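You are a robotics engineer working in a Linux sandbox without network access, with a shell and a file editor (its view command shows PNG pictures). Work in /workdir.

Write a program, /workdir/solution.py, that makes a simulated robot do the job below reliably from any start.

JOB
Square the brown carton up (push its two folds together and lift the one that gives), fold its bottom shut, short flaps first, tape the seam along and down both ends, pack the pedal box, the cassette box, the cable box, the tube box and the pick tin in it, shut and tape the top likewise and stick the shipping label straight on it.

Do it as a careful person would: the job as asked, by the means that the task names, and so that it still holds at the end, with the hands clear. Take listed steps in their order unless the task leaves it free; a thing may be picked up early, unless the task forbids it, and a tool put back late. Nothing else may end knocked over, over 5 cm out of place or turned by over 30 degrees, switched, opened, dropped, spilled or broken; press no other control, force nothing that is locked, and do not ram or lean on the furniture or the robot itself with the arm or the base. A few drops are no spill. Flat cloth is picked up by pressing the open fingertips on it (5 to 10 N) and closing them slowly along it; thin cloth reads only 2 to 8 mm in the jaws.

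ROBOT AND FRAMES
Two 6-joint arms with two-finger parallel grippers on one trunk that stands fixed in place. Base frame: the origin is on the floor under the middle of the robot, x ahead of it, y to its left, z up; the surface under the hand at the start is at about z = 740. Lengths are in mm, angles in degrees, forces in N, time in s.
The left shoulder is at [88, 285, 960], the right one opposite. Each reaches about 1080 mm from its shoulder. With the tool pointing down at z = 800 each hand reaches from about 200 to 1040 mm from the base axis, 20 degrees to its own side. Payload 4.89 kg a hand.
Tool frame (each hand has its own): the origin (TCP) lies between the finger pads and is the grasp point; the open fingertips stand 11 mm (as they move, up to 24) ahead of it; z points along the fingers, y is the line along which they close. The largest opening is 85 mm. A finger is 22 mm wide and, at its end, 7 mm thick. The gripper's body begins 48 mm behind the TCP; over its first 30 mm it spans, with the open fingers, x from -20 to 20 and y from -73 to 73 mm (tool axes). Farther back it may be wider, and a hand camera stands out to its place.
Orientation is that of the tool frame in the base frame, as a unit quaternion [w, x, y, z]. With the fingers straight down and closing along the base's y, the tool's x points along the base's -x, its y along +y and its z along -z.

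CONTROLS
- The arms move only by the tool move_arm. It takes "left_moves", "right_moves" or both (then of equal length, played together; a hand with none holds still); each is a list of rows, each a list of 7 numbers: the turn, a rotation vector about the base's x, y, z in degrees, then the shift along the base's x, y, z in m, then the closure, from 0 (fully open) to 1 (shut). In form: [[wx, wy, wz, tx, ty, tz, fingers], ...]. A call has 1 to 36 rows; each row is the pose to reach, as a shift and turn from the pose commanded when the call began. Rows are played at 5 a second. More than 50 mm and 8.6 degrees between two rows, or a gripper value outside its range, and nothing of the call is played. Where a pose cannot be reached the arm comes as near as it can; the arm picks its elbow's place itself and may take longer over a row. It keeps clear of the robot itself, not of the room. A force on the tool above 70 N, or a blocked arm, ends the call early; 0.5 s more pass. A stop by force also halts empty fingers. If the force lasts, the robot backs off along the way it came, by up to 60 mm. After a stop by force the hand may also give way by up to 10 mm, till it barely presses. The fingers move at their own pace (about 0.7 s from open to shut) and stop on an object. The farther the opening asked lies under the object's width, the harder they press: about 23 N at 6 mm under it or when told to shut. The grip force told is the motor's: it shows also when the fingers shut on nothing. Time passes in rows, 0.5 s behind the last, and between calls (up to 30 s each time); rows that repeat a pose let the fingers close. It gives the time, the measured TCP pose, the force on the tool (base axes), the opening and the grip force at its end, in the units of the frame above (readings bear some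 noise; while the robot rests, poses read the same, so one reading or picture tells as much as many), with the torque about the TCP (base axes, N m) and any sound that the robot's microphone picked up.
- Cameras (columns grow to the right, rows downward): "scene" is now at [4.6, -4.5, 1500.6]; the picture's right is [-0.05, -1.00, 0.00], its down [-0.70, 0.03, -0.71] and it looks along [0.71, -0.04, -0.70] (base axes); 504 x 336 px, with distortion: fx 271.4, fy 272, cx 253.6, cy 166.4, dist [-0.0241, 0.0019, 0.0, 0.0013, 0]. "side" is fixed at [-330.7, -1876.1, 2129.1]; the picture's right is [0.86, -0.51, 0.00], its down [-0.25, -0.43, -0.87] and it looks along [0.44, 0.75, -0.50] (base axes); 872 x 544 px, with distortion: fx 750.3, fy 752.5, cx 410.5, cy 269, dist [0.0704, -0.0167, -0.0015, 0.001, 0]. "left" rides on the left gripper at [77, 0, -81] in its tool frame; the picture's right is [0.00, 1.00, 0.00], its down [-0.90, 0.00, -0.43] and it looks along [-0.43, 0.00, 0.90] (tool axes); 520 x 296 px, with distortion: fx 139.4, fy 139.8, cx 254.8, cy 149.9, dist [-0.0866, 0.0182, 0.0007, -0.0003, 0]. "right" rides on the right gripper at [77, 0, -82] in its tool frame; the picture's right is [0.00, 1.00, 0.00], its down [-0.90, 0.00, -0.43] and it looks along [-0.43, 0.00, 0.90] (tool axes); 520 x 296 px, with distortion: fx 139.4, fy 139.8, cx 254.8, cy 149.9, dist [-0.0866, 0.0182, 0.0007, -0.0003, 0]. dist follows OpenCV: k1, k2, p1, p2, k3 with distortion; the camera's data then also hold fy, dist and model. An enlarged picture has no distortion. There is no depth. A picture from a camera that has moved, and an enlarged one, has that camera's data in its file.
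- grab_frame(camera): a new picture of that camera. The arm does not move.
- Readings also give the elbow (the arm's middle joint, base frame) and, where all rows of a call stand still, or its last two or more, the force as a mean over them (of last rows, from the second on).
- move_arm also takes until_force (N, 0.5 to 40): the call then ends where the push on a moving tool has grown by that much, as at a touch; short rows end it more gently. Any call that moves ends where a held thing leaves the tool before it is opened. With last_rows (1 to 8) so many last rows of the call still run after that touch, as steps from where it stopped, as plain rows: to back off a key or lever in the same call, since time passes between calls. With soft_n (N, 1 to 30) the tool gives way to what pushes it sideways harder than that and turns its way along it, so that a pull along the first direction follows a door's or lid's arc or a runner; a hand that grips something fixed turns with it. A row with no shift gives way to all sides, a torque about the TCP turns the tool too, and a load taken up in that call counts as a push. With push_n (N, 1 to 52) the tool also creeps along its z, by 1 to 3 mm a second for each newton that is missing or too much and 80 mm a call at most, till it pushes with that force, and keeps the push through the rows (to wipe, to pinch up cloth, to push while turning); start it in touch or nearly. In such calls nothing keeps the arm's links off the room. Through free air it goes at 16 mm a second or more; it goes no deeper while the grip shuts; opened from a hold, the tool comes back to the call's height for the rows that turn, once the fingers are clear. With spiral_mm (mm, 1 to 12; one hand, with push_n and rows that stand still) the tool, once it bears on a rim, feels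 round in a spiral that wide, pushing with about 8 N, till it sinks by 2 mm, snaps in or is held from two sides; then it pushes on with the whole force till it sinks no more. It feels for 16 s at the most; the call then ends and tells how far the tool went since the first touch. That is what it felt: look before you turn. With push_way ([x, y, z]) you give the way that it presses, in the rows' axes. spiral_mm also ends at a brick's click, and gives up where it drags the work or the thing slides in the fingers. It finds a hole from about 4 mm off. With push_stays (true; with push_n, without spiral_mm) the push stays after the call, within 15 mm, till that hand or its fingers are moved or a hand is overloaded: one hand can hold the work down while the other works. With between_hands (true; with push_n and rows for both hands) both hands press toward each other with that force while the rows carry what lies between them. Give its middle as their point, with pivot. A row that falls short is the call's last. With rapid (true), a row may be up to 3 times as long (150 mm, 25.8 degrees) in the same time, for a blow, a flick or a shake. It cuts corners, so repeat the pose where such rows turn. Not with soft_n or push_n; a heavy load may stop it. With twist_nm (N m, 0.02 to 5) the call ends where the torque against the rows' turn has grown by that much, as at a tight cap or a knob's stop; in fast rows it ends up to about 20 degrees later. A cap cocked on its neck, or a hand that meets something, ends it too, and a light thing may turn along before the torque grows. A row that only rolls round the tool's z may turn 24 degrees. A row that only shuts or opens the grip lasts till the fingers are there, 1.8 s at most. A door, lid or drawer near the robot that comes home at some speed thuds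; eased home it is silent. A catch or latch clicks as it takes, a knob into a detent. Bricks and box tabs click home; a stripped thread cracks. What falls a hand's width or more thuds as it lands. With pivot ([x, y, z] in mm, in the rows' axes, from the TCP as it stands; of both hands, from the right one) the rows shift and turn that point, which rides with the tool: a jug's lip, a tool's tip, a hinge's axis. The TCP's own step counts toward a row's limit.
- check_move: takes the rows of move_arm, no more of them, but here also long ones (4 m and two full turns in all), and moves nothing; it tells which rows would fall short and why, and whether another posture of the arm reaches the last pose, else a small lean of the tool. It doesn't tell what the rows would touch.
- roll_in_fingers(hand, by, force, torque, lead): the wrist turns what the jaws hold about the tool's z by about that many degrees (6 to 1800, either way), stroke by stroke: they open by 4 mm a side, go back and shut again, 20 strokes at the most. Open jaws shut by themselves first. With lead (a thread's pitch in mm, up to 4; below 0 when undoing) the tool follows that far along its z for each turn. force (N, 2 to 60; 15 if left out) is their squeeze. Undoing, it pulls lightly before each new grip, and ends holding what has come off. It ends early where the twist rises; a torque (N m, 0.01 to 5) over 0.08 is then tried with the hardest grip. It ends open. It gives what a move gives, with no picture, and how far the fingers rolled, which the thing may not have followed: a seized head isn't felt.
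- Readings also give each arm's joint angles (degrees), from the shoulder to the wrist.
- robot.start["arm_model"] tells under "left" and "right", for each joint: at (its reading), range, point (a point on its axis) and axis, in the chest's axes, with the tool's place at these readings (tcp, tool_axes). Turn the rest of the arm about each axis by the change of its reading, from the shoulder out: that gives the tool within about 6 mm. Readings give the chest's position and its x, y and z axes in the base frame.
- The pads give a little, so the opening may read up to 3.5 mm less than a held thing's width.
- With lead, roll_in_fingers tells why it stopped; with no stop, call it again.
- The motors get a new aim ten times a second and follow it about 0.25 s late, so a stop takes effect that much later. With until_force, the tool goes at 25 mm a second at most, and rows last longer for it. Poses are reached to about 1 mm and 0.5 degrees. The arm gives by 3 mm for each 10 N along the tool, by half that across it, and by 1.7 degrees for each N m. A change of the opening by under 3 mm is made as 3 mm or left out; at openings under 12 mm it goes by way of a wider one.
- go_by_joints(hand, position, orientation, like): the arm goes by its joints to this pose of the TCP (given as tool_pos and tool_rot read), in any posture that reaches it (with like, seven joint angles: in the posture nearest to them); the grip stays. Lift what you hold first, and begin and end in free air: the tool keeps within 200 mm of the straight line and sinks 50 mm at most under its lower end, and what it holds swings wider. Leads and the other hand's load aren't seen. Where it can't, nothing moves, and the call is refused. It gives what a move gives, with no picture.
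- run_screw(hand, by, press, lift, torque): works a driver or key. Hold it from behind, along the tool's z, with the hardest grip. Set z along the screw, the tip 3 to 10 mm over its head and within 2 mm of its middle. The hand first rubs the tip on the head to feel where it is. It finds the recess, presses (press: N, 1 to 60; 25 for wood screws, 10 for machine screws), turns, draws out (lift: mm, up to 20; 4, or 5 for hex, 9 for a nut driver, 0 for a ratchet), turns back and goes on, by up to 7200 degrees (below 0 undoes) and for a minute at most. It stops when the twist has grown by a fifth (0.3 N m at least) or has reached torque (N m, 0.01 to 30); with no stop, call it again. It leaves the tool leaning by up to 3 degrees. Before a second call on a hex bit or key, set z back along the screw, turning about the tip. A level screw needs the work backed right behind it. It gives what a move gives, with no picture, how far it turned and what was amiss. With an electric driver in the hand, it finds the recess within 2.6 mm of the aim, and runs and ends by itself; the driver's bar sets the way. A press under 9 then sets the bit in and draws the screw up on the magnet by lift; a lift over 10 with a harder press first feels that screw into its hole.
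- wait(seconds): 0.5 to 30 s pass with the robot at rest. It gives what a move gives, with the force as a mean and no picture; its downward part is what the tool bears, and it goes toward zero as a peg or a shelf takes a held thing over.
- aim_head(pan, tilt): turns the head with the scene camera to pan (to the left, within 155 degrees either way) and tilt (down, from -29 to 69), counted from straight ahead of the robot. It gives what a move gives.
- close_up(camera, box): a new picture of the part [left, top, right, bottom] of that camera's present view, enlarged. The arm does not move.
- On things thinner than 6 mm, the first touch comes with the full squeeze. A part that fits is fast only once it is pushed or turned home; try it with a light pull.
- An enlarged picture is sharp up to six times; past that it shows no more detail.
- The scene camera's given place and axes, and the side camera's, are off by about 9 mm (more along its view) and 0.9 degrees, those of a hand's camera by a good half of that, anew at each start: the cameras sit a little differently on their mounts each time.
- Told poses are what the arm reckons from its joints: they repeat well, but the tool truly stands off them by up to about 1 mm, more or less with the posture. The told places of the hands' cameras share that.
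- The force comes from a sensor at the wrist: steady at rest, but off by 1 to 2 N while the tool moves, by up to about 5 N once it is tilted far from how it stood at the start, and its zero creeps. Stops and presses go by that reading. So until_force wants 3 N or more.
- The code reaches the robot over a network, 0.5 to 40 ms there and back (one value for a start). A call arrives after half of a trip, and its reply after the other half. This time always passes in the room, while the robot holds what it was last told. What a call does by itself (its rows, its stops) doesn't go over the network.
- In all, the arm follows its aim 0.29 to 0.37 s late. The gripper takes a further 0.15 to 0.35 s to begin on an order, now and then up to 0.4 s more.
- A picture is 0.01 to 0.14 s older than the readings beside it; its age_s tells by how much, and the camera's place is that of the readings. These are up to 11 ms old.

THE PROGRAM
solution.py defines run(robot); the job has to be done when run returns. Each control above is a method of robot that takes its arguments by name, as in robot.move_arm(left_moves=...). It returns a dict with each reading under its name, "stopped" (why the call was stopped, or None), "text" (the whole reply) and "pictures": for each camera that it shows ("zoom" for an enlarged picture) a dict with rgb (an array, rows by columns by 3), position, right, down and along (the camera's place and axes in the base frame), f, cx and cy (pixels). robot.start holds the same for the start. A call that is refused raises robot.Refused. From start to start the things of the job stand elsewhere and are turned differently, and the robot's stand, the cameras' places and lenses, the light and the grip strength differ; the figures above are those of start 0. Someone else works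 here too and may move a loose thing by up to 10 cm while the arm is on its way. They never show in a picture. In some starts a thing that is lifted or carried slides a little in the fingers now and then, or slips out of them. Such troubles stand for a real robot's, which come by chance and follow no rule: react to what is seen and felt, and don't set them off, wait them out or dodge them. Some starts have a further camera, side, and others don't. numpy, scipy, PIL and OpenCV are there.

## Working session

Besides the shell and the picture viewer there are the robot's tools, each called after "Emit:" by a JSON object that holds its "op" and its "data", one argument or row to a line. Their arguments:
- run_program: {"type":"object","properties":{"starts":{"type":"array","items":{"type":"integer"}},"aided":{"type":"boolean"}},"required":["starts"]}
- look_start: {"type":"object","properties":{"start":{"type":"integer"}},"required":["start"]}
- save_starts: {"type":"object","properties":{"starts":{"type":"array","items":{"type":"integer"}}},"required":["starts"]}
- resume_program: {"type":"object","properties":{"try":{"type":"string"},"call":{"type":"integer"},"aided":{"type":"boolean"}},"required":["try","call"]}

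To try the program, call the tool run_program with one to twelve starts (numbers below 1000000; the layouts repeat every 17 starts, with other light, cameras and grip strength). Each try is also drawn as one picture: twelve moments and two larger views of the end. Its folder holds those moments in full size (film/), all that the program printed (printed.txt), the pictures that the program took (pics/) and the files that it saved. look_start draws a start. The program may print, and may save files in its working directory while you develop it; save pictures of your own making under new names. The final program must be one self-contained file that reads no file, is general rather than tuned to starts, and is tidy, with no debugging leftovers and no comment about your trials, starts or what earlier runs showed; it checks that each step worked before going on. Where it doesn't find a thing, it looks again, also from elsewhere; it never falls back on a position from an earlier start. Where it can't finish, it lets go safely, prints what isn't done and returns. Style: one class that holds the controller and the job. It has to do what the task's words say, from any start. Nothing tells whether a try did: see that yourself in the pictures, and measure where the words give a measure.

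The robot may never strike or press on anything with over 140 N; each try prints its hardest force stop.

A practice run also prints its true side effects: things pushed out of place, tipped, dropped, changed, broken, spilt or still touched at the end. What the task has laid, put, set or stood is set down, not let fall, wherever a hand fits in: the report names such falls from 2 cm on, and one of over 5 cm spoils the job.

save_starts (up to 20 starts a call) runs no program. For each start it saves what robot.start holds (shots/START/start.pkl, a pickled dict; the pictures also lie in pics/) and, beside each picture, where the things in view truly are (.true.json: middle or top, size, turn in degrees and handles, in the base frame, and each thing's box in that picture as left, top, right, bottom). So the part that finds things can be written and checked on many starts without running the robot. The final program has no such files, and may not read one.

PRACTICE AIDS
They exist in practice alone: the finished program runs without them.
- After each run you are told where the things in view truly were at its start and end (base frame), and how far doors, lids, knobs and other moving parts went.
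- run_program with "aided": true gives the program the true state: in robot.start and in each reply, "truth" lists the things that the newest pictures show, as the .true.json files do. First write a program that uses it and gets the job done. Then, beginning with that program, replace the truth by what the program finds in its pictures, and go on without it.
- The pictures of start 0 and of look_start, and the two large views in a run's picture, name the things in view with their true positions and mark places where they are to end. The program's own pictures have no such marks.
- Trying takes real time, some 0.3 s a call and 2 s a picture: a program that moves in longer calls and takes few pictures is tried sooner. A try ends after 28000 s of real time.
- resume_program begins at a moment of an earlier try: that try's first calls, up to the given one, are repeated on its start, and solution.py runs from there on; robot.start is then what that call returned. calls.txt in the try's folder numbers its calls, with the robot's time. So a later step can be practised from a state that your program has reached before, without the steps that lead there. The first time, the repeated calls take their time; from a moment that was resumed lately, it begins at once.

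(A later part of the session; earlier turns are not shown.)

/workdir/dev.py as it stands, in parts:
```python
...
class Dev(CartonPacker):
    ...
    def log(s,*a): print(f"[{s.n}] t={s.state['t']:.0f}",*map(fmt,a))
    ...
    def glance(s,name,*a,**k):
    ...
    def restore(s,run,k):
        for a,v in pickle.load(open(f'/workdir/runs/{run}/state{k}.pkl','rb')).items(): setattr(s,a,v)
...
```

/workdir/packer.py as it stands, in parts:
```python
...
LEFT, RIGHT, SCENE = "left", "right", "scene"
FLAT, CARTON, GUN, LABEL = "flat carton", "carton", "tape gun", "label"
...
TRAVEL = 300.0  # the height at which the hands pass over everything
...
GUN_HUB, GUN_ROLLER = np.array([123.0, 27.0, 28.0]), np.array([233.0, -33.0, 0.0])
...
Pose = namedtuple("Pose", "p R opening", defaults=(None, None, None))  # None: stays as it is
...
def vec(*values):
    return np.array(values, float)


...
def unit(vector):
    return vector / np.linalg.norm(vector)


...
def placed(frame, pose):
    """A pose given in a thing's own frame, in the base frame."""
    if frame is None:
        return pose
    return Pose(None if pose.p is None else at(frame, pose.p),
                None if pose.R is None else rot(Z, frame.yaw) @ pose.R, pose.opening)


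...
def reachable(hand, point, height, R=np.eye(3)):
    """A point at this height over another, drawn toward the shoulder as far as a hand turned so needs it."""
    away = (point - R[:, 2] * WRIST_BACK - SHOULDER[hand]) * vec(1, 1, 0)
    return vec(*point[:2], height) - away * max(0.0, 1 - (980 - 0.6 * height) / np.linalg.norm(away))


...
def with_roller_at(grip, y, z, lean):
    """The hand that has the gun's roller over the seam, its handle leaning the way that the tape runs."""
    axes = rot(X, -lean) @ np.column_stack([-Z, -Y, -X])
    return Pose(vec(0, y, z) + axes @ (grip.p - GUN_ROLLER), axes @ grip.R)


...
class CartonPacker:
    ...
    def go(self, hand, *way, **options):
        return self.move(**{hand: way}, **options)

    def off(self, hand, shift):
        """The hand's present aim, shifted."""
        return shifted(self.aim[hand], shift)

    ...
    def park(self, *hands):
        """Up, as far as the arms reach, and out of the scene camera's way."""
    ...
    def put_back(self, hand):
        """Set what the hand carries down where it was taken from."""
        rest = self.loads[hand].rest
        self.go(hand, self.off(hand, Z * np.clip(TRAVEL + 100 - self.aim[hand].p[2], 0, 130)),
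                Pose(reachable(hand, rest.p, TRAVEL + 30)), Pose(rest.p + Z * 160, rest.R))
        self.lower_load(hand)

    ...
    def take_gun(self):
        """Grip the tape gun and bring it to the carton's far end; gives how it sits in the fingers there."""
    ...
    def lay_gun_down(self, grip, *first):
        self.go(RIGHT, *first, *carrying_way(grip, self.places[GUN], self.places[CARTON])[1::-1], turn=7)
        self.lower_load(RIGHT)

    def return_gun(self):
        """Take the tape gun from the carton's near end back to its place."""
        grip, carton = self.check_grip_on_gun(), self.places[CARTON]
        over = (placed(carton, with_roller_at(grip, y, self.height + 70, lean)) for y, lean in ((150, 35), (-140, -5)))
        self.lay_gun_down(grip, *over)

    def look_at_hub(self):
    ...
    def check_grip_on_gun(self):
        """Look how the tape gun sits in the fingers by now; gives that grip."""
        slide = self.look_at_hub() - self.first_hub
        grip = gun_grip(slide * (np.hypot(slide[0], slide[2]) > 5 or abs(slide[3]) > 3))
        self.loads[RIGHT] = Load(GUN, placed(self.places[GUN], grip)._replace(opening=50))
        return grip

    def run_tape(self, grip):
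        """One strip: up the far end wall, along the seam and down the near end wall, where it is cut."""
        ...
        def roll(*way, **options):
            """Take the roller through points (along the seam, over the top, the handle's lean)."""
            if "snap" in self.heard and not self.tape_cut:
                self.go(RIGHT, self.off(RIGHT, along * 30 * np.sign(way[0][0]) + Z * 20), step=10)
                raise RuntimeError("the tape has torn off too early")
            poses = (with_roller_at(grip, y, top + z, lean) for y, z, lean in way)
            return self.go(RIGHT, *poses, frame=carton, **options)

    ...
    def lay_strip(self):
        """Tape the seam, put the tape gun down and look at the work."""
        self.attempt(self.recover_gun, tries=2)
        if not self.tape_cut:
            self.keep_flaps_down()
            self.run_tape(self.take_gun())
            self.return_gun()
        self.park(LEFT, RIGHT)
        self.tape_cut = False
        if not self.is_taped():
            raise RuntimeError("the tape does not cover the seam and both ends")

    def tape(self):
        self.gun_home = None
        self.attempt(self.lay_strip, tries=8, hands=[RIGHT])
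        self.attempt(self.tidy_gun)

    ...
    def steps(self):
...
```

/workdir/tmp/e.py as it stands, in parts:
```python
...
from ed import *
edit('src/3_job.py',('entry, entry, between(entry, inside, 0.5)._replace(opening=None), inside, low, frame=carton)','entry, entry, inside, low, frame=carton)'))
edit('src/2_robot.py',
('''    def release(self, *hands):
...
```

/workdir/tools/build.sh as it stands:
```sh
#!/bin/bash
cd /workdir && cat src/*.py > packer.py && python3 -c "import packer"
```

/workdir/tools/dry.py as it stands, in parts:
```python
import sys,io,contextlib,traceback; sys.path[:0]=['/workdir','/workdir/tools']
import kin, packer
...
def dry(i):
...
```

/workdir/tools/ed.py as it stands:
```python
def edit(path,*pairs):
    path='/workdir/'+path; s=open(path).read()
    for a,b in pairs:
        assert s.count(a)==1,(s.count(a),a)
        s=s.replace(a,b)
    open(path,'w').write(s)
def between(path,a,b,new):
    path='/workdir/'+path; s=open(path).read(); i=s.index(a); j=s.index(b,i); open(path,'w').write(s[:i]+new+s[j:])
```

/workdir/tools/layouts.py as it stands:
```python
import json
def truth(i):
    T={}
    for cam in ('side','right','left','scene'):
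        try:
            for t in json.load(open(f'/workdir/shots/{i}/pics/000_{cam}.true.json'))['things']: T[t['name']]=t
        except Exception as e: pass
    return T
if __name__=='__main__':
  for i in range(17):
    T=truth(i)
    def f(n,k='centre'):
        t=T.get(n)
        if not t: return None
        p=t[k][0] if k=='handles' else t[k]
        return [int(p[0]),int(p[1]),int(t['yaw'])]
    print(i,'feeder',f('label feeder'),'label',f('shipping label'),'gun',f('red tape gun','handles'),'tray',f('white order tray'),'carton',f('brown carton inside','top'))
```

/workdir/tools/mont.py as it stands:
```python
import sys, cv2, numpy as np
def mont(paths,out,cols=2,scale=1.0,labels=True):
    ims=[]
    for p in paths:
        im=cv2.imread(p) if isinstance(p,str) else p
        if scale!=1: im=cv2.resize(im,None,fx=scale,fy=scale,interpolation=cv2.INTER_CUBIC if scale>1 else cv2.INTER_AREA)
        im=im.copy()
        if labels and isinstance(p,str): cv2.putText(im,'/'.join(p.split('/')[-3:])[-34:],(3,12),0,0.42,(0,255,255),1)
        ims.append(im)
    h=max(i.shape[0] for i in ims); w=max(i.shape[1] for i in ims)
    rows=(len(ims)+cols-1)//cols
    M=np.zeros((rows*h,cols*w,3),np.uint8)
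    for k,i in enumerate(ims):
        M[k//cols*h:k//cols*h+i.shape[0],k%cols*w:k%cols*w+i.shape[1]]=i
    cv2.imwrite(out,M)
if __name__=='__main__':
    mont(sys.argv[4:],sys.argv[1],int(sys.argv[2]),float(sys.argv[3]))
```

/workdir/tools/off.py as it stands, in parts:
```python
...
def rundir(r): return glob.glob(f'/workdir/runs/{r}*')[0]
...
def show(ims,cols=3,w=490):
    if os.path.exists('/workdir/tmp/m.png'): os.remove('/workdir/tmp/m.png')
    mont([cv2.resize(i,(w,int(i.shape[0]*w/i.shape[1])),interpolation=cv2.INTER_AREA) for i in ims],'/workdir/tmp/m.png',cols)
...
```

```bash
cd /workdir && python3 - <<'E'
import sys; sys.path.insert(0,'/workdir/tools')
from ed import *
edit('src/2_robot.py',
('''        rest = self.loads[hand].rest
        self.go(hand, self.off(hand, Z * np.clip(TRAVEL + 100 - self.aim[hand].p[2], 0, 130)),
                Pose(reachable(hand, rest.p, TRAVEL + 30)), Pose(rest.p + Z * 160, rest.R))
''','''        rest, up = self.loads[hand].rest, self.off(hand, Z * np.clip(TRAVEL + 100 - self.aim[hand].p[2], 0, 130))
        self.go(hand, up, Pose(reachable(hand, rest.p, max(up.p[2], TRAVEL + 30))), Pose(rest.p + Z * 160, rest.R))
'''))
edit('src/3_job.py',
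('''    def return_gun(self):
        """Take the tape gun from the carton's near end back to its place."""
        grip, carton = self.check_grip_on_gun(), self.places[CARTON]
        over = (placed(carton, with_roller_at(grip, y, self.height + 70, lean)) for y, lean in ((150, 35), (-140, -5)))
        self.lay_gun_down(grip, *over)
''','''    def return_gun(self, grip):
        """Take the tape gun from the carton's near end back to its place."""
        over = (with_roller_at(grip, y, self.height + 70, lean) for y, lean in ((150, 35), (-140, -5)))
        self.lay_gun_down(grip, *(placed(self.places[CARTON], pose) for pose in over))

    def break_off_taping(self, grip):
        """Take the tape gun off the carton wherever it is, high over the loose flaps and back to its place."""
        carton, (p, R, _), clear = self.places[CARTON], self.aim[RIGHT], self.height + 125
        roller = p + R @ grip.R.T @ (GUN_ROLLER - grip.p)
        away = unit((roller - carton.p) * vec(1, 1, 0)) * 30
        self.go(RIGHT, self.off(RIGHT, away + Z * 15), self.off(RIGHT, away + Z * (clear - roller[2])), step=15)
        self.park(LEFT)
        self.lay_gun_down(grip, placed(carton, with_roller_at(grip, -190, clear, -5)))
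'''),
('''                self.go(RIGHT, self.off(RIGHT, along * 30 * np.sign(way[0][0]) + Z * 20), step=10)
''',''),
('''            self.run_tape(self.take_gun())
            self.return_gun()
''','''            grip = self.take_gun()
            try:
                self.run_tape(grip)
                grip = self.check_grip_on_gun()
            except RuntimeError:
                if RIGHT in self.loads:
                    self.break_off_taping(grip)
                raise
            self.return_gun(grip)
'''))
E
sh tools/build.sh; sed -n '/^def reachable/,/^def /p' packer.py; sed -n 1,75p tools/dry.py
```

```text
def reachable(hand, point, height, R=np.eye(3)):
    """A point at this height over another, drawn toward the shoulder as far as a hand turned so needs it."""
    away = (point - R[:, 2] * WRIST_BACK - SHOULDER[hand]) * vec(1, 1, 0)
    return vec(*point[:2], height) - away * max(0.0, 1 - (980 - 0.6 * height) / np.linalg.norm(away))


def search_areas(first):
import sys,io,contextlib,traceback; sys.path[:0]=['/workdir','/workdir/tools']
import kin, packer
from packer import *
from layouts import truth
np.set_printoptions(precision=0,suppress=True,linewidth=200)
packer.spot_box=lambda v,n,*a: Found(n,1); packer.tape_cover=lambda *a:1; packer.hub_offset=lambda *a: np.zeros(4); packer.spot_block=lambda *a: Found(Place(vec(0,0,0),140),1); packer.coloured=lambda *a: np.ones((30,30),bool)
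packer.spot_in_space=lambda *a: None; packer.box_nearby=lambda v,b: b; packer.without_tools=lambda v,p: v
import warnings; warnings.simplefilter('ignore')
def gun_gap(gun,pts):
    l=(pts-gun.p)@rot(Z,gun.yaw); r=np.hypot(*(l[:,:2]-GUN_HUB[:2]).T)-53; z=np.abs(l[:,2])-29
    return min((np.hypot(r.clip(0),z.clip(0))+np.maximum(r,z).clip(None,0)).min(),*(gap_to(Box(vec(*c),np.eye(3),b),l).min() for c,b in(((8,0,0),(135,20,32)),((205,-15,0),(80,60,56)))))
class Fk(kin.Fake):
    stage=''; Refused=KeyError
    def __init__(s): s.bad={}; super().__init__()
    def reply(s):
        r=super().reply(); r['text']='heard: snap'; return r
    def flag(s,k,v):
        k=(s.stage,k); s.bad[k]=min(s.bad.get(k,999),round(v))
    def trace(s,h,rows):
        p0,R0=s.pose[h]; q=s.q[h].copy(); out=[]; A=kin.ARM[h]
        for r in rows:
            p=p0+vec(*r[3:6])*1000; R=turned(r[:3])@R0; q,e,m=A.follow([(p,R)],q)[0]; q[2]=max(q[2],3); out.append((q.copy(),e,m))
            if p[2]<1160: s.room(h,p-Z*740,R,85*(1-r[6]))
        return out,(p,R)
    def room(s,h,p,R,op):
        d=s.d; pts=p+hand_outline(round(op/5)*5)@R.T; gaps={}
        if not(h==RIGHT and s.fn&{'turn_gun','take_gun','run_tape','put_back','return_gun'}): gaps['gun']=gun_gap(d.places[GUN],pts)
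        if 'take_label' not in s.fn: L=d.places[LABEL]; gaps['feeder']=gap_to(Box(L.p-Z*37,rot(Z,L.yaw),(165,120,76)),pts).min()
        for it in ITEMS:
            if it.name not in d.boxes and it.name!=d.now and 'lift_item' not in s.fn: P=d.places[it.name]; gaps[it.name]=gap_to(Box(P.p,rot(Z,P.yaw),it.size),pts).min()
        if h==RIGHT and RIGHT in d.loads and s.fn&{'take_gun','return_gun'} and 'lower_load' not in s.fn:
            g=gun_grip(); hull=np.vstack([block(*GUN_HANDLE),GUN_PLATE,*(c+ring(r)+Z*z for z in(-27,27) for c,r in((GUN_ROLL,53),(GUN_ROLLER,12)))])
            q=p+(hull-g.p)@g.R@R.T; C=d.places[CARTON]; L=d.places[LABEL]; box=Box(C.p+Z*d.height/2,rot(Z,C.yaw),(156,228,d.height))
            gaps.update(g_feeder=gap_to(Box(L.p-Z*37,rot(Z,L.yaw),(165,120,76)),q).min()-20,g_carton=gap_to(box,np.vstack([q,pts])).min()-10)
        for k,v in gaps.items():
            if v<10: s.flag(h[0]+' '+k,v)
    def move_arm(s,**a):
        tr={}; fn=[f.name for f in traceback.extract_stack() if f.filename.endswith('packer.py') and f.name not in('move','send','go','call','<lambda>','grip','approach','carry')]; s.stage='/'.join(fn[-2:]); s.fn=set(fn)
        for h in SIDE:
            rows=a.get(h+'_moves')
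            if not rows: continue
            tr[h],s.pose[h]=s.trace(h,rows); n=len(rows); s.q[h]=tr[h][-1][0]; s.g[h]=max(rows[-1][6],0)
            for q,e,m in tr[h]:
                if e>1: s.flag(h[0]+' reach',-e)
                if m.min()<2.5: s.flag(f'{h[0]} j{m.argmin()+1}',m.min())
                if abs(q[4])<12 or abs(q[4])>168: s.flag(h[0]+' sing',min(abs(q[4]),180-abs(q[4])))
                low=kin.ARM[h].fk(q)[2][3:,2].min()
                if low<822: s.flag(h[0]+' low',low)
        for i in range(0,n,2):
            C=[kin.caps(h,tr[h][i][0] if h in tr else s.q[h]) for h in SIDE]
            big=min(kin.gap(C[0][:3],C[1])[0],kin.gap(C[0],C[1][:3])[0])
            if big<35: s.flag('armgap',big)
            g=kin.gap(*C)[0]
            if g<0: s.flag('gap',g)
        s.t+=n/5+.5; return s.reply()
    def aim_head(s,**a): return s.reply()
class Dry(CartonPacker):
    now=None
    def __init__(s,i):
        super().__init__(Fk()); T=s.T=truth(i); s.i=i; s.robot.d=s
        for it in ITEMS: t=T.get(it.name) or T['pedal box']; s.places[it.name]=Place(vec(*t['centre'])-Z*740,t['yaw'])
        t=T['brown carton inside']; s.places[FLAT]=Place(vec(*t['top'][:2],0)+rot(Z,t['yaw']+90)@vec(45,-75,0),wrap(t['yaw']+90))
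        t=T.get('red tape gun',dict(handles=[[717,-412,769]],yaw=0)); s.places[GUN]=Place(vec(*t['handles'][0])-Z*740,t['yaw'])
        t=T.get('shipping label',dict(centre=[857,-545,815],yaw=-90)); s.places[LABEL]=Place(vec(*t['centre'])-Z*740,wrap(t['yaw']+90,180))
    def find(s,n): s.places[n]=s.places[n]._replace(yaw=wrap(s.places[n].yaw)); return s.places[n]
    def glance(s,n,*a): return None if n==LABEL and s.aim[RIGHT].opening==0 else s.places[n]
    def hold_seam(s,u): pass
    def attempt(s,step,*a,**k): return step(*a)
    def bear(s,*a): return 0
    def survey(s): s.park(LEFT,RIGHT)
    def pick(s,item): s.now=item.name; return super().pick(item)
    def squeeze(s): return 9 if s.hold.gap<114 else 0
    def look(s,*a): return View(np.zeros((30,30,3),np.float32),vec(0,0,700),np.eye(3),100,vec(0,0))
    def pose(s,h):
        p=super().pose(h); return p._replace(opening=p.opening+8 if h==LEFT else 20)
```

```bash
cd /workdir && python3 - <<'E'
import sys; sys.path.insert(0,'/workdir/tools')
from ed import *
edit('tools/dry.py',
("r['text']='heard: snap'; return r","r['text']='heard: snap' if any(f.f_code.co_name=='run_tape' and 'lean' in f.f_locals for f,_ in traceback.walk_stack(None)) else ''; return r"),
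("'put_back','return_gun'}): gaps","'put_back','return_gun','break_off_taping'}): gaps"),
("s.fn&{'take_gun','return_gun'} and","s.fn&{'take_gun','return_gun','break_off_taping'} and"))
E
sed -n '76,$p' tools/dry.py
```

```text
    def map_table(s):
        gun,label=s.places[GUN],s.places[LABEL]; discs=[(at(gun,(x,0,0)),14) for x in range(-55,80,15)]+[(at(gun,GUN_HUB),55),(at(gun,GUN_ROLLER),20),(label.p,85)]
        v=View(np.zeros((1000,1000,3)),vec(730,0,10000),np.diag([1.,-1,-1]),10000,vec(500,500)); t=s.T.get('white order tray') or dict(centre=np.mean([s.places[i.name].p for i in ITEMS],0),yaw=s.places['pedal box'].yaw,size=[240,300,12])
        tall=silhouette(v,[at(s.places[it.name],block(it.size)) for it in ITEMS]); tray=silhouette(v,[at(Place(vec(*t['centre'][:2],0),t['yaw']),block(t['size']))])
        return room_around(v,tall|tray,discs),room_around(v,tall,discs),[548,536,602,550,430,428,492,476,592,592,546,578,586,606,546,602,586][s.i]
def dry(i):
    o=io.StringIO()
    with contextlib.redirect_stdout(o):
        d=Dry(i)
        try:
            for name,step in d.steps(): step()
        except Exception: print(traceback.format_exc()[-400:])
        print(i,'turn',d.turning_spot[:2],'work',d.work_spot.p[:2],'t',round(d.robot.t),'|','; '.join(f'{k[0]} {k[1]} {v}' for k,v in d.robot.bad.items()))
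    return o.getvalue()
if __name__=='__main__':
    from multiprocessing import Pool
    for o in Pool(2).map(dry,eval(sys.argv[1])): print(o,end='')
```

Emit:
{"op": "resume_program", "data": {
  "try": "099_start88",
  "call": 142,
  "aided": true
}}

```text
start 88: the program crashed; ended at 607 s after 177 calls; force stops 0; side effects: none; picture: runs/103_start88/film.png
truly, at the start (base frame, mm): brown carton middle [777.0, 44.0, 742.0], turned -92.0 degrees; pedal box middle [839.0, 334.0, 764.0], turned -88.0 degrees; brown carton inside top [732.0, 46.0, 818.0], turned -92.0 degrees; cassette box middle [749.0, 335.0, 780.0], turned -93.0 degrees; cable box middle [654.0, 346.0, 759.0], turned -87.0 degrees; tube box middle [808.0, 222.0, 762.0], turned -3.0 degrees; pick tin middle [668.0, 231.0, 755.0], turned 3.0 degrees; shipping label middle [872.0, -531.0, 815.0], turned -81.0 degrees; brown carton back bottom flap middle [682.0, -102.0, 751.0], turned to 0.0 degrees (shut 90.0, open 0.0); red tape gun middle [739.0, -324.0, 769.0], turned 14.0 degrees; brown carton back wall middle [771.0, -106.0, 751.0], turned to 178.0 degrees (shut 90.0, open 0.0); brown carton front bottom flap middle [688.0, 48.0, 742.0], turned to 0.0 degrees (shut 90.0, open 0.0); brown carton left bottom flap middle [693.0, 83.0, 748.0], turned to 0.0 degrees (shut 90.0, open 0.0); white order tray middle [744.0, 295.0, 746.0], turned -91.0 degrees; brown carton back top flap middle [859.0, -109.0, 751.0], turned to 0.0 degrees (shut 90.0, open 0.0); brown carton left wall middle [778.0, 79.0, 748.0], turned to 2.0 degrees (shut 90.0, open 0.0)
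truly, at the end (base frame, mm): brown carton middle [350.0, 170.0, 2.0], turned -106.0 degrees; pedal box middle [839.0, 334.0, 764.0], turned -88.0 degrees; brown carton inside top [307.0, 182.0, 78.0], turned -106.0 degrees; cassette box middle [749.0, 335.0, 780.0], turned -93.0 degrees; cable box middle [654.0, 346.0, 759.0], turned -87.0 degrees; tube box middle [808.0, 223.0, 762.0], turned -3.0 degrees; pick tin middle [668.0, 231.0, 755.0], turned 3.0 degrees; shipping label middle [872.0, -531.0, 815.0], turned -81.0 degrees; red tape gun middle [760.0, -317.0, 769.0], turned 15.0 degrees; label feeder middle [875.0, -530.0, 777.0], turned -81.0 degrees
truly, parts that move: brown carton back bottom flap turns from 90 (shut) to 0 (open) degrees: 0 at the start, 0 to 90.3 on the way, 90.3 at the end; brown carton back wall turns from 90 (shut) to 0 (open) degrees: 178 at the start, 91.9 to 178 on the way, 92.6 at the end; brown carton front bottom flap turns from 90 (shut) to 0 (open) degrees: 0 at the start, 0 to 90.3 on the way, 73.2 at the end; brown carton left bottom flap turns from 90 (shut) to 0 (open) degrees: 0 at the start, 0 to 90 on the way, 90 at the end; brown carton back top flap turns from 90 (shut) to 0 (open) degrees: 0 at the start, 0 to 19.8 on the way, 15.1 at the end; brown carton left wall turns from 90 (shut) to 0 (open) degrees: 2 at the start, 2 to 88 on the way, 87.4 at the end; brown carton right wall turns from 90 (shut) to 0 (open) degrees: 87.7 at the start, 87.4 to 88.1 on the way, 87.4 at the end; brown carton left top flap turns from 90 (shut) to 0 (open) degrees: 0 at the start, 0 to 1.1 on the way, 1.1 at the end
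 is out of reach.
[37] SHORT ['right hand out of reach, approached as far as the arm can: row 4 (row 4: joint 6 at its end (1 is at the shoulder); short by 20.0 mm and 1.0 degrees)']
[48] t=319 MISS carton (646,76,22.2) 0.31
[48] t=319 released (675,-356,15.1) (675,-358,15.0) (653,-361,14.1) None (700,-24,53.0)
[51] t=323 MISS carton (654,86,21.3) 0.34
[53] t=323 MISS carton (724,119,44.7) 0.28
[55] t=323 MISS carton (721,118,43.9) 0.24
[57] t=323 MISS carton (634,96,44.8) 0.29
Trying again: the tape does not cover the seam and both ends.
[80] t=373 released (675,-356,15.1) (675,-358,15.0) (653,-361,14.1) (733,-391,-1.8) (751,-375,17.0)
Trying again: the carton does not stay in its place.
[111] t=454 released (675,-356,15.1) (675,-358,15.0) (653,-361,14.1) (576,-392,-0.2) (581,-391,0.7)
Trying again: the carton is not between the hands.
[129] t=489 released (675,-356,15.1) (675,-358,15.0) (653,-361,14.1) (576,-391,0.0) (581,-390,0.1)
Trying again: the carton does not stay in its place.
[168] t=587 released (675,-356,15.3) (675,-358,15.0) (653,-361,14.1) (616,-391,-0.6) (654,-390,-0.1)
Traceback (most recent call last):
  File "solution.py", line 20, in run
    s.attempt(s.lay_strip,tries=6,hands=[RIGHT]); s.attempt(s.tidy_gun); s.log('done')
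    ~~~~~~~~~^^^^^^^^^^^^^^^^^^^^^^^^^^^^^^^^^^^
  File "/workdir/packer.py", line 1096, in attempt
    return step(*arguments)
  File "/workdir/packer.py", line 1811, in lay_strip
    self.keep_flaps_down()
    ~~~~~~~~~~~~~~~~~~~~^^
  File "solution.py", line 11, in keep_flaps_down
    if not s.first: super().keep_flaps_down()
                    ~~~~~~~~~~~~~~~~~~~~~~~^^
  File "/workdir/packer.py", line 1802, in keep_flaps_down
    carton = self.approach_carton(lambda seen: self.go(LEFT, on_seam(self.height, 110, 70), frame=seen), LEFT)
  File "/workdir/packer.py", line 1439, in approach_carton
    self.centre_carton()
    ~~~~~~~~~~~~~~~~~~^^
  File "/workdir/packer.py", line 1436, in centre_carton
    self.bring_to_work()
    ~~~~~~~~~~~~~~~~~~^^
  File "/workdir/packer.py", line 1420, in bring_to_work
    self.seize(-10)
    ~~~~~~~~~~^^^^^
  File "/workdir/packer.py", line 1405, in seize
    raise RuntimeError("the carton is not between the hands")
RuntimeError: the carton is not between the hands
```

```bash
cd /workdir && head -10 runs/103_start88/printed.txt | cut -c1-220; sed -n 166,184p runs/103_start88/calls.txt | tr '\n' ' '; ls runs/103_start88/film runs/103_start88/pics | head -40 | tr '\n' ' '; python3 - <<'E'
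import sys; sys.path.insert(0,'/workdir/tools')
from off import *
d=rundir('103_start88'); fs=sorted(glob.glob(d+'/pics/*right.png'))
ims=[cv2.imread(f) for f in fs[:3]]+[cv2.imread(f) for f in sorted(glob.glob(d+'/film/*.png'))[1:4]]
ims=[cv2.resize(i,(520,320)) for i in ims]; print(fs[:3]); show(ims,3,500)
E
```

```text
[1] t=215 (696,-23,51.6) (700,-24,53.0) (653,-361,14.1)
[4] t=215 gun grip [ 0.  -1.1  1.   0.5] [-39.8   0.    6.9] 1.50
[26] t=263 heard: snap
[33] t=275 heard: thud, thud
[36] SHORT ['right hand out of reach, approached as far as the arm can: row 33 (row 33: joint 6 at its end (1 is at the shoulder); short by 6.0 mm and 3.0 degrees)']
Trying again: a pose is out of reach.
[37] SHORT ['right hand out of reach, approached as far as the arm can: row 4 (row 4: joint 6 at its end (1 is at the shoulder); short by 20.0 mm and 1.0 degrees)']
[48] t=319 MISS carton (646,76,22.2) 0.31
[48] t=319 released (675,-356,15.1) (675,-358,15.0) (653,-361,14.1) None (700,-24,53.0)
[51] t=323 MISS carton (654,86,21.3) 0.34
166 260.5 s move_arm 167 261.6 s move_arm 168 262.7 s move_arm 169 264.1 s move_arm 170 265.9 s move_arm 171 266.8 s move_arm 172 270.2 s move_arm 173 270.3 s grab_frame 174 270.3 s close_up 175 275.0 s move_arm 176 275.9 s move_arm 177 277.2 s move_arm 178 285.6 s move_arm 179 287.3 s move_arm 180 288.1 s move_arm 181 294.2 s move_arm 182 301.0 s move_arm 183 306.4 s move_arm 184 309.0 s move_arm runs/103_start88/film: 00_208s.png 01_231s.png 02_259s.png 03_275s.png 04_311s.png 05_347s.png 06_386s.png 07_433s.png 08_482s.png 09_508s.png 10_572s.png 11_607s.png  runs/103_start88/pics: 171_zoom.json 171_zoom.png 172_zoom.json 172_zoom.png 173_right.json 173_right.png 175_zoom.json 175_zoom.png 205_right.json 205_right.png 206_zoom.json 206_zoom.png 224_zoom.json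 224_zoom.png 225_zoom.json 225_zoom.png 228_zoom.json 228_zoom.png 229_zoom.json 229_zoom.png 230_zoom.json 230_zoom.png 232_zoom.json 232_zoom.png 233_zoom.json ['/workdir/runs/103_start88/pics/173_right.png', '/workdir/runs/103_start88/pics/205_right.png', '/workdir/runs/103_start88/pics/252_right.png']
```

View /workdir/tmp/m.png

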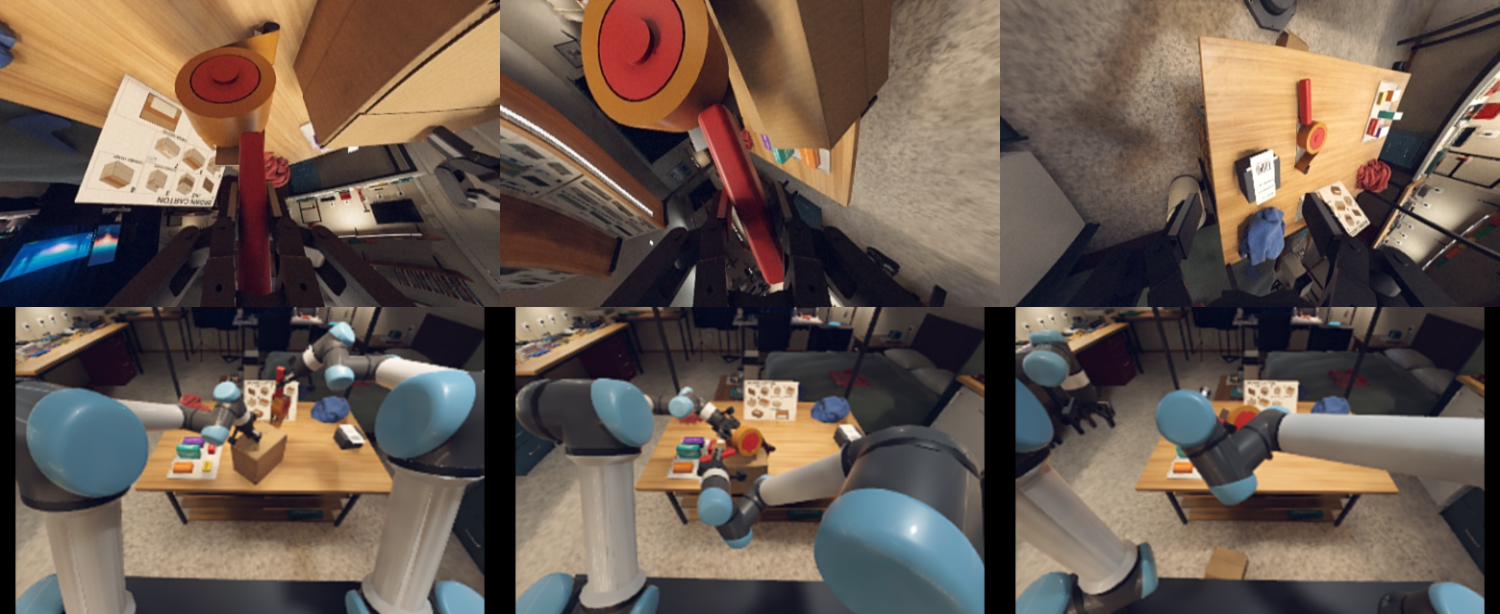

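```bash
cd /workdir; grep DONE runs/100_start88/notes.txt; cat > solution.py <<'E'
import sys; sys.path[:0]=['/workdir','/workdir/tmp']
from dev import *
class W(Dev):
    bears=0; looks=0
    def bear(s,hand,d,*a):
        if hand==RIGHT and RIGHT in s.loads:
            s.bears+=1
            if s.bears==1: raise RuntimeError('emulated at the far wall')
        r=super().bear(hand,d,*a); s.log('bear',hand,r); return r
    def check_grip_on_gun(s):
        if s.tape_cut and not s.looks: s.looks=1; raise RuntimeError('emulated after the cut')
        return super().check_grip_on_gun()
    def release(s,*h):
        super().release(*h); s.log('released',s.glance(GUN),s.places[GUN],s.glance(CARTON),s.places[CARTON])
def run(robot):
    s=W(robot); s.restore('100_start88',2); s.gripped=0
    s.tape(); s.log('done')
E
```

```text
[55] t=40 DONE 0 look the table over real 47 (wall 2.0)
[110] t=128 DONE 1 square the carton up real 146 (wall 89.8)
[131] t=178 DONE 2 fold the bottom shut real 204 (wall 87.7)
[202] t=320 DONE 3 tape the bottom real 407 (wall 87.7)
```

Emit:
{"op": "resume_program", "data": {
  "try": "100_start88",
  "call": 131,
  "aided": true
}}

```text
start 88: the program ran to its end; ended at 411 s after 112 calls; force stops 0; side effects: none; picture: runs/104_start88/film.png
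truly, at the start (base frame, mm): brown carton middle [777.0, 44.0, 742.0], turned -92.0 degrees; pedal box middle [839.0, 334.0, 764.0], turned -88.0 degrees; brown carton inside top [732.0, 46.0, 818.0], turned -92.0 degrees; cassette box middle [749.0, 335.0, 780.0], turned -93.0 degrees; cable box middle [654.0, 346.0, 759.0], turned -87.0 degrees; tube box middle [808.0, 222.0, 762.0], turned -3.0 degrees; pick tin middle [668.0, 231.0, 755.0], turned 3.0 degrees; shipping label middle [872.0, -531.0, 815.0], turned -81.0 degrees; brown carton back bottom flap middle [682.0, -102.0, 751.0], turned to 0.0 degrees (shut 90.0, open 0.0); red tape gun middle [739.0, -324.0, 769.0], turned 14.0 degrees; brown carton back wall middle [771.0, -106.0, 751.0], turned to 178.0 degrees (shut 90.0, open 0.0); brown carton front bottom flap middle [688.0, 48.0, 742.0], turned to 0.0 degrees (shut 90.0, open 0.0); brown carton left bottom flap middle [693.0, 83.0, 748.0], turned to 0.0 degrees (shut 90.0, open 0.0); white order tray middle [744.0, 295.0, 746.0], turned -91.0 degrees; brown carton back top flap middle [859.0, -109.0, 751.0], turned to 0.0 degrees (shut 90.0, open 0.0); brown carton left wall middle [778.0, 79.0, 748.0], turned to 2.0 degrees (shut 90.0, open 0.0)
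truly, at the end (base frame, mm): brown carton middle [655.0, -72.0, 866.0], turned -39.0 degrees; pedal box middle [839.0, 334.0, 764.0], turned -88.0 degrees; brown carton inside top [703.0, -13.0, 911.0], turned -39.0 degrees; cassette box middle [749.0, 335.0, 780.0], turned -93.0 degrees; cable box middle [654.0, 346.0, 759.0], turned -87.0 degrees; tube box middle [808.0, 222.0, 762.0], turned -3.0 degrees; pick tin middle [668.0, 231.0, 755.0], turned 3.0 degrees; shipping label middle [872.0, -531.0, 815.0], turned -81.0 degrees; label feeder middle [875.0, -530.0, 777.0], turned -81.0 degrees; red tape gun middle [738.0, -321.0, 769.0], turned 14.0 degrees; white order tray middle [744.0, 295.0, 746.0], turned -91.0 degrees
truly, parts that move: brown carton back bottom flap turns from 90 (shut) to 0 (open) degrees: 0 at the start, 0 to 90.3 on the way, 90.3 at the end; brown carton back wall turns from 90 (shut) to 0 (open) degrees: 178 at the start, 87.8 to 178 on the way, 92 at the end; brown carton front bottom flap turns from 90 (shut) to 0 (open) degrees: 0 at the start, 0 to 90.3 on the way, 90.3 at the end; brown carton left bottom flap turns from 90 (shut) to 0 (open) degrees: 0 at the start, 0 to 98.5 on the way, 90 at the end; brown carton back top flap turns from 90 (shut) to 0 (open) degrees: 0 at the start, -0.6 to 1.8 on the way, 1.6 at the end; brown carton left wall turns from 90 (shut) to 0 (open) degrees: 2 at the start, 2 to 92.2 on the way, 88 at the end; brown carton left top flap turns from 90 (shut) to 0 (open) degrees: 0 at the start, 0 to 0 on the way, 0 at the end; brown carton front top flap turns from 90 (shut) to 0 (open) degrees: 0 at the start, 0 to 4.1 on the way, 0.2 at the end
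Trying again: emulated at the far wall.
[35] t=254 released (652,-283,-11.1) (651,-282,-11.4) (698,-22,52.5) (700,-24,53.0)
[43] t=273 bear left 5.4
[58] t=302 bear right 4.2
[62] t=308 bear right 1.20
[66] t=322 bear left 3.0
[70] t=333 bear right 8.6
Trying again: emulated after the cut.
[93] t=381 released (653,-283,-11.3) (652,-283,-11.3) (702,-13,51.9) (698,-21,52.6)
[112] t=411 done
```

```bash
cd /workdir && cat > tmp/dryabort.py <<'E'
import sys; sys.path[:0]=['/workdir','/workdir/tools']
from dry import *
class A(Dry):
    k=0; at=1
    def bear(s,hand,*a):
        if hand==RIGHT and RIGHT in s.loads:
            s.k+=1
            if s.k==s.at: s.k=0; raise RuntimeError('x')
        return 0
    def tape(s):
        for s.at in (1,2,3):
            s.gun_home=s.places[GUN]
            try: s.lay_strip()
            except RuntimeError as e: assert str(e)=='x',e
            s.park(RIGHT)
        s.at=9; super().tape(); s.k=0
def one(i):
    o=io.StringIO()
    with contextlib.redirect_stdout(o):
        d=A(i)
        try:
            for name,step in d.steps()[:8]: step()
        except Exception: print(traceback.format_exc()[-400:])
        print(i,'; '.join(f'{k[0]} {k[1]} {v}' for k,v in d.robot.bad.items() if 'break' in k[0] or 'lay_gun' in k[0]))
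    return o.getvalue()
if __name__=='__main__':
    from multiprocessing import Pool
    for o in Pool(2).map(one,range(17)): print(o,end='')
E
python3 tmp/dryabort.py
```

```text
0 lay_strip/break_off_taping r g_carton -5; lay_strip/break_off_taping armgap 22; break_off_taping/park armgap 24
1 lay_strip/break_off_taping r g_carton -5; lay_strip/break_off_taping armgap 22; break_off_taping/park armgap 24
2 lay_strip/break_off_taping r g_carton -5; lay_strip/break_off_taping armgap 19; break_off_taping/park armgap 20
3 lay_strip/break_off_taping r g_carton -5; lay_strip/break_off_taping armgap 22; break_off_taping/park armgap 24
4 lay_strip/break_off_taping r g_carton -5; lay_strip/break_off_taping armgap 22; break_off_taping/park armgap 24
5 lay_strip/break_off_taping r g_carton -5; lay_strip/break_off_taping armgap 22; break_off_taping/park armgap 24
6 lay_strip/break_off_taping r g_carton -5; lay_strip/break_off_taping armgap 22; break_off_taping/park armgap 24
7 lay_strip/break_off_taping r g_carton -5; lay_strip/break_off_taping armgap 22; break_off_taping/park armgap 24
8 lay_strip/break_off_taping r g_carton -5; lay_strip/break_off_taping armgap 22; break_off_taping/park armgap 24
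9 lay_strip/break_off_taping r g_carton -5; break_off_taping/lay_gun_down r g_feeder -1; lay_strip/break_off_taping armgap 5; break_off_taping/park armgap 7; return_gun/lay_gun_down r g_feeder -1
10 lay_strip/break_off_taping r g_carton -5; lay_strip/break_off_taping armgap 15; break_off_taping/park armgap 17
11 lay_strip/break_off_taping r g_carton -5; lay_strip/break_off_taping armgap 22; break_off_taping/park armgap 24
12 lay_strip/break_off_taping r g_carton -5; lay_strip/break_off_taping armgap 22; break_off_taping/park armgap 24
13 lay_strip/break_off_taping r g_carton -5; lay_strip/break_off_taping armgap 22; break_off_taping/park armgap 24
14 lay_strip/break_off_taping r g_carton -5; lay_strip/break_off_taping armgap 12; break_off_taping/park armgap 13
15 lay_strip/break_off_taping r g_carton -5; lay_strip/break_off_taping armgap 22; break_off_taping/park armgap 24
16 lay_strip/break_off_taping r g_carton -5; lay_strip/break_off_taping armgap 22; break_off_taping/park armgap 24
```

```bash
cd /workdir && sh tools/build.sh && cp packer.py solution.py && md5sum solution.py; python3 -m pyflakes solution.py 2>&1 | head
```

```text
1dee5aa26df811cba9f67c497679ad8c  solution.py
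python3.13: No module named pyflakes
```

Emit:
{"op": "run_program", "data": {
  "starts": [90,91,92,93,94,95,96,97,98,99,100,101]
}}

```text
start 90: the program ran to its end; ended at 1177 s after 659 calls; force stops 0; side effects: none; picture: runs/105_start90/film.png
truly, at the start (base frame, mm): brown carton middle [626.0, 8.0, 742.0], turned -80.0 degrees; pedal box middle [720.0, 401.0, 764.0], turned -78.0 degrees; brown carton inside top [582.0, 0.0, 818.0], turned -80.0 degrees; cassette box middle [631.0, 388.0, 780.0], turned -83.0 degrees; cable box middle [535.0, 383.0, 759.0], turned -77.0 degrees; tube box middle [707.0, 286.0, 762.0], turned 7.0 degrees; pick tin middle [568.0, 272.0, 755.0], turned 13.0 degrees; shipping label middle [686.0, -529.0, 815.0], turned -109.0 degrees; brown carton back wall middle [654.0, -139.0, 751.0], turned to 178.0 degrees (shut 90.0, open 0.0); brown carton back bottom flap middle [566.0, -155.0, 751.0], turned to 0.0 degrees (shut 90.0, open 0.0); brown carton right bottom flap middle [576.0, -189.0, 744.0], turned to -0.0 degrees (shut 90.0, open 0.0); brown carton back top flap middle [741.0, -123.0, 751.0], turned to 0.0 degrees (shut 90.0, open 0.0); brown carton right top flap middle [743.0, -158.0, 744.0], turned to -0.0 degrees (shut 90.0, open 0.0); brown carton front bottom flap middle [539.0, -8.0, 742.0], turned to 0.0 degrees (shut 90.0, open 0.0); red tape gun middle [649.0, -335.0, 769.0], turned -14.0 degrees; brown carton left wall middle [620.0, 43.0, 748.0], turned to 2.0 degrees (shut 90.0, open 0.0)
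truly, at the end (base frame, mm): brown carton middle [752.0, 49.0, 792.0], turned -39.0 degrees; pedal box middle [665.0, 32.0, 767.0], turned 52.0 degrees; brown carton inside top [704.0, -10.0, 748.0], turned -39.0 degrees; cassette box middle [774.0, -54.0, 783.0], turned 52.0 degrees; cable box middle [733.0, -13.0, 761.0], turned 52.0 degrees; tube box middle [656.0, 37.0, 805.0], turned 51.0 degrees; pick tin middle [730.0, -19.0, 787.0], turned 52.0 degrees; shipping label middle [686.0, -529.0, 815.0], turned -109.0 degrees; label feeder middle [688.0, -530.0, 777.0], turned -109.0 degrees; red tape gun middle [656.0, -332.0, 769.0], turned -18.0 degrees; white order tray middle [632.0, 347.0, 746.0], turned -81.0 degrees
truly, parts that move: brown carton back wall turns from 90 (shut) to 0 (open) degrees: 178 at the start, 87.9 to 178 on the way, 91.4 at the end; brown carton back bottom flap turns from 90 (shut) to 0 (open) degrees: 0 at the start, 0 to 90.3 on the way, 90 at the end; brown carton right bottom flap turns from 90 (shut) to 0 (open) degrees: -0 at the start, -0 to 98.4 on the way, 89.7 at the end; brown carton back top flap turns from 90 (shut) to 0 (open) degrees: 0 at the start, -38.5 to 90.3 on the way, 52.4 at the end; brown carton right top flap turns from 90 (shut) to 0 (open) degrees: -0 at the start, -0 to 98.3 on the way, 88.1 at the end; brown carton front bottom flap turns from 90 (shut) to 0 (open) degrees: 0 at the start, 0 to 90.3 on the way, 90 at the end; brown carton left wall turns from 90 (shut) to 0 (open) degrees: 2 at the start, 2 to 92.1 on the way, 88.6 at the end; brown carton left bottom flap turns from 90 (shut) to 0 (open) degrees: 0 at the start, 0 to 98.8 on the way, 89.7 at the end
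Trying again: the tape has torn off too early.
Trying again: the tape has torn off too early.
Trying again: the tape has torn off too early.
Trying again: the tape has torn off too early.
Trying again: the tape has torn off too early.
Trying again: the tape has torn off too early.
Trying again: the tape has torn off too early.
Giving up: the tape has torn off too early. Not done: tape the top; stick the label on.

start 91: the program ran to its end; ended at 1485 s after 790 calls; force stops 0; side effects: none; picture: runs/105_start91/film.png
truly, at the start (base frame, mm): brown carton middle [644.0, 69.0, 742.0], turned -71.0 degrees; pedal box middle [823.0, 439.0, 764.0], turned -84.0 degrees; brown carton inside top [602.0, 55.0, 818.0], turned -71.0 degrees; cassette box middle [733.0, 435.0, 780.0], turned -89.0 degrees; cable box middle [637.0, 440.0, 759.0], turned -83.0 degrees; tube box middle [798.0, 326.0, 762.0], turned 1.0 degrees; pick tin middle [658.0, 326.0, 755.0], turned 7.0 degrees; shipping label middle [697.0, -521.0, 815.0], turned -63.0 degrees; brown carton back bottom flap middle [608.0, -102.0, 751.0], turned to 0.0 degrees (shut 90.0, open 0.0); white order tray middle [730.0, 395.0, 746.0], turned -87.0 degrees; brown carton back wall middle [692.0, -73.0, 751.0], turned to 178.0 degrees (shut 90.0, open 0.0); brown carton front bottom flap middle [560.0, 40.0, 742.0], turned to 0.0 degrees (shut 90.0, open 0.0); brown carton left bottom flap middle [552.0, 75.0, 748.0], turned to 0.0 degrees (shut 90.0, open 0.0); brown carton left wall middle [633.0, 102.0, 748.0], turned to 2.0 degrees (shut 90.0, open 0.0); brown carton back top flap middle [776.0, -45.0, 751.0], turned to 0.0 degrees (shut 90.0, open 0.0); brown carton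 front top flap middle [728.0, 97.0, 742.0], turned to 0.0 degrees (shut 90.0, open 0.0)
truly, at the end (base frame, mm): brown carton middle [764.0, 42.0, 792.0], turned -43.0 degrees; pedal box middle [674.0, 32.0, 767.0], turned 48.0 degrees; brown carton inside top [712.0, -14.0, 748.0], turned -43.0 degrees; cassette box middle [781.0, -65.0, 783.0], turned 47.0 degrees; cable box middle [740.0, -19.0, 761.0], turned 50.0 degrees; tube box middle [671.0, 31.0, 805.0], turned 48.0 degrees; pick tin middle [734.0, -25.0, 787.0], turned 50.0 degrees; shipping label middle [697.0, -521.0, 815.0], turned -63.0 degrees; label feeder middle [699.0, -520.0, 777.0], turned -63.0 degrees; white order tray middle [730.0, 395.0, 746.0], turned -87.0 degrees; red tape gun middle [688.0, -278.0, 769.0], turned -11.0 degrees
truly, parts that move: brown carton back bottom flap turns from 90 (shut) to 0 (open) degrees: 0 at the start, 0 to 90.3 on the way, 90 at the end; brown carton back wall turns from 90 (shut) to 0 (open) degrees: 178 at the start, 87.7 to 178 on the way, 92.5 at the end; brown carton front bottom flap turns from 90 (shut) to 0 (open) degrees: 0 at the start, 0 to 90.3 on the way, 90 at the end; brown carton left bottom flap turns from 90 (shut) to 0 (open) degrees: 0 at the start, 0 to 99.3 on the way, 89.7 at the end; brown carton left wall turns from 90 (shut) to 0 (open) degrees: 2 at the start, 2 to 92.3 on the way, 87.5 at the end; brown carton back top flap turns from 90 (shut) to 0 (open) degrees: 0 at the start, -38.5 to 90.3 on the way, 90 at the end; brown carton front top flap turns from 90 (shut) to 0 (open) degrees: 0 at the start, -0.2 to 90.3 on the way, 90.3 at the end; brown carton left top flap turns from 90 (shut) to 0 (open) degrees: 0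 at the start, 0 to 98.8 on the way, 90 at the end
Trying again: the tape gun slipped out of the fingers.
Trying again: a pose is out of reach.
Trying again: a pose is out of reach.
Trying again: the tape has torn off too early.
Trying again: a pose is out of reach.
Trying again: a pose is out of reach.
Trying again: a pose is out of reach.
Trying again: the tape gun slipped out of the fingers.
Giving up: a pose is out of reach. Not done: tape the top; stick the label on.

start 92: the program ran to its end; ended at 1375 s after 830 calls; force stops 0; side effects: none; picture: runs/105_start92/film.png
truly, at the start (base frame, mm): pedal box middle [796.0, 305.0, 764.0], turned -90.0 degrees; brown carton inside top [644.0, 12.0, 818.0], turned -89.0 degrees; cassette box middle [706.0, 309.0, 780.0], turned -95.0 degrees; cable box middle [612.0, 323.0, 759.0], turned -89.0 degrees; tube box middle [761.0, 194.0, 762.0], turned -5.0 degrees; pick tin middle [621.0, 208.0, 755.0], turned 1.0 degrees; shipping label middle [786.0, -491.0, 815.0], turned -91.0 degrees; brown carton back bottom flap middle [602.0, -139.0, 751.0], turned to 0.0 degrees (shut 90.0, open 0.0); brown carton right bottom flap middle [607.0, -174.0, 744.0], turned to -0.0 degrees (shut 90.0, open 0.0); red tape gun middle [668.0, -316.0, 769.0], turned -2.0 degrees; brown carton back wall middle [691.0, -137.0, 751.0], turned to 178.0 degrees (shut 90.0, open 0.0); brown carton right top flap middle [776.0, -171.0, 744.0], turned to -0.0 degrees (shut 90.0, open 0.0); brown carton back top flap middle [780.0, -135.0, 751.0], turned to 0.0 degrees (shut 90.0, open 0.0); white order tray middle [699.0, 269.0, 746.0], turned -93.0 degrees; brown carton front bottom flap middle [599.0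, 11.0, 742.0], turned to 0.0 degrees (shut 90.0, open 0.0); brown carton left bottom flap middle [603.0, 46.0, 748.0], turned to 0.0 degrees (shut 90.0, open 0.0)
truly, at the end (base frame, mm): brown carton middle [758.0, 43.0, 792.0], turned -40.0 degrees; pedal box middle [668.0, 28.0, 767.0], turned -129.0 degrees; brown carton inside top [709.0, -16.0, 748.0], turned -40.0 degrees; cassette box middle [781.0, -64.0, 783.0], turned -129.0 degrees; cable box middle [738.0, -21.0, 761.0], turned 52.0 degrees; tube box middle [668.0, 30.0, 805.0], turned 50.0 degrees; pick tin middle [736.0, -26.0, 787.0], turned 51.0 degrees; shipping label middle [786.0, -491.0, 815.0], turned -91.0 degrees; label feeder middle [789.0, -491.0, 777.0], turned -91.0 degrees; red tape gun middle [680.0, -319.0, 769.0], turned -14.0 degrees; white order tray middle [699.0, 269.0, 746.0], turned -93.0 degrees
truly, parts that move: brown carton back bottom flap turns from 90 (shut) to 0 (open) degrees: 0 at the start, 0 to 90.3 on the way, 90 at the end; brown carton right bottom flap turns from 90 (shut) to 0 (open) degrees: -0 at the start, -0 to 98.3 on the way, 89.7 at the end; brown carton back wall turns from 90 (shut) to 0 (open) degrees: 178 at the start, 88.2 to 178 on the way, 91.9 at the end; brown carton right top flap turns from 90 (shut) to 0 (open) degrees: -0 at the start, -0 to 97.3 on the way, 88.5 at the end; brown carton back top flap turns from 90 (shut) to 0 (open) degrees: 0 at the start, -37.9 to 90.3 on the way, 52.6 at the end; brown carton front bottom flap turns from 90 (shut) to 0 (open) degrees: 0 at the start, -1.3 to 90.3 on the way, 90 at the end; brown carton left bottom flap turns from 90 (shut) to 0 (open) degrees: 0 at the start, 0 to 98.2 on the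 way, 89.7 at the end; brown carton left wall turns from 90 (shut) to 0 (open) degrees: 2 at the start, 2 to 91.8 on the way, 88.1 at the end
Trying again: the pick tin slipped out of the fingers.
Trying again: the tape has torn off too early.
Trying again: the tape has torn off too early.
Trying again: the tape gun slipped out of the fingers.
Trying again: the tape has torn off too early.
Trying again: the tape has torn off too early.
Trying again: the tape has torn off too early.
Trying again: the tape has torn off too early.
Giving up: the tape has torn off too early. Not done: tape the top; stick the label on.

start 93: the program ran to its end; ended at 1228 s after 690 calls; force stops 0; side effects: none; picture: runs/105_start93/film.png
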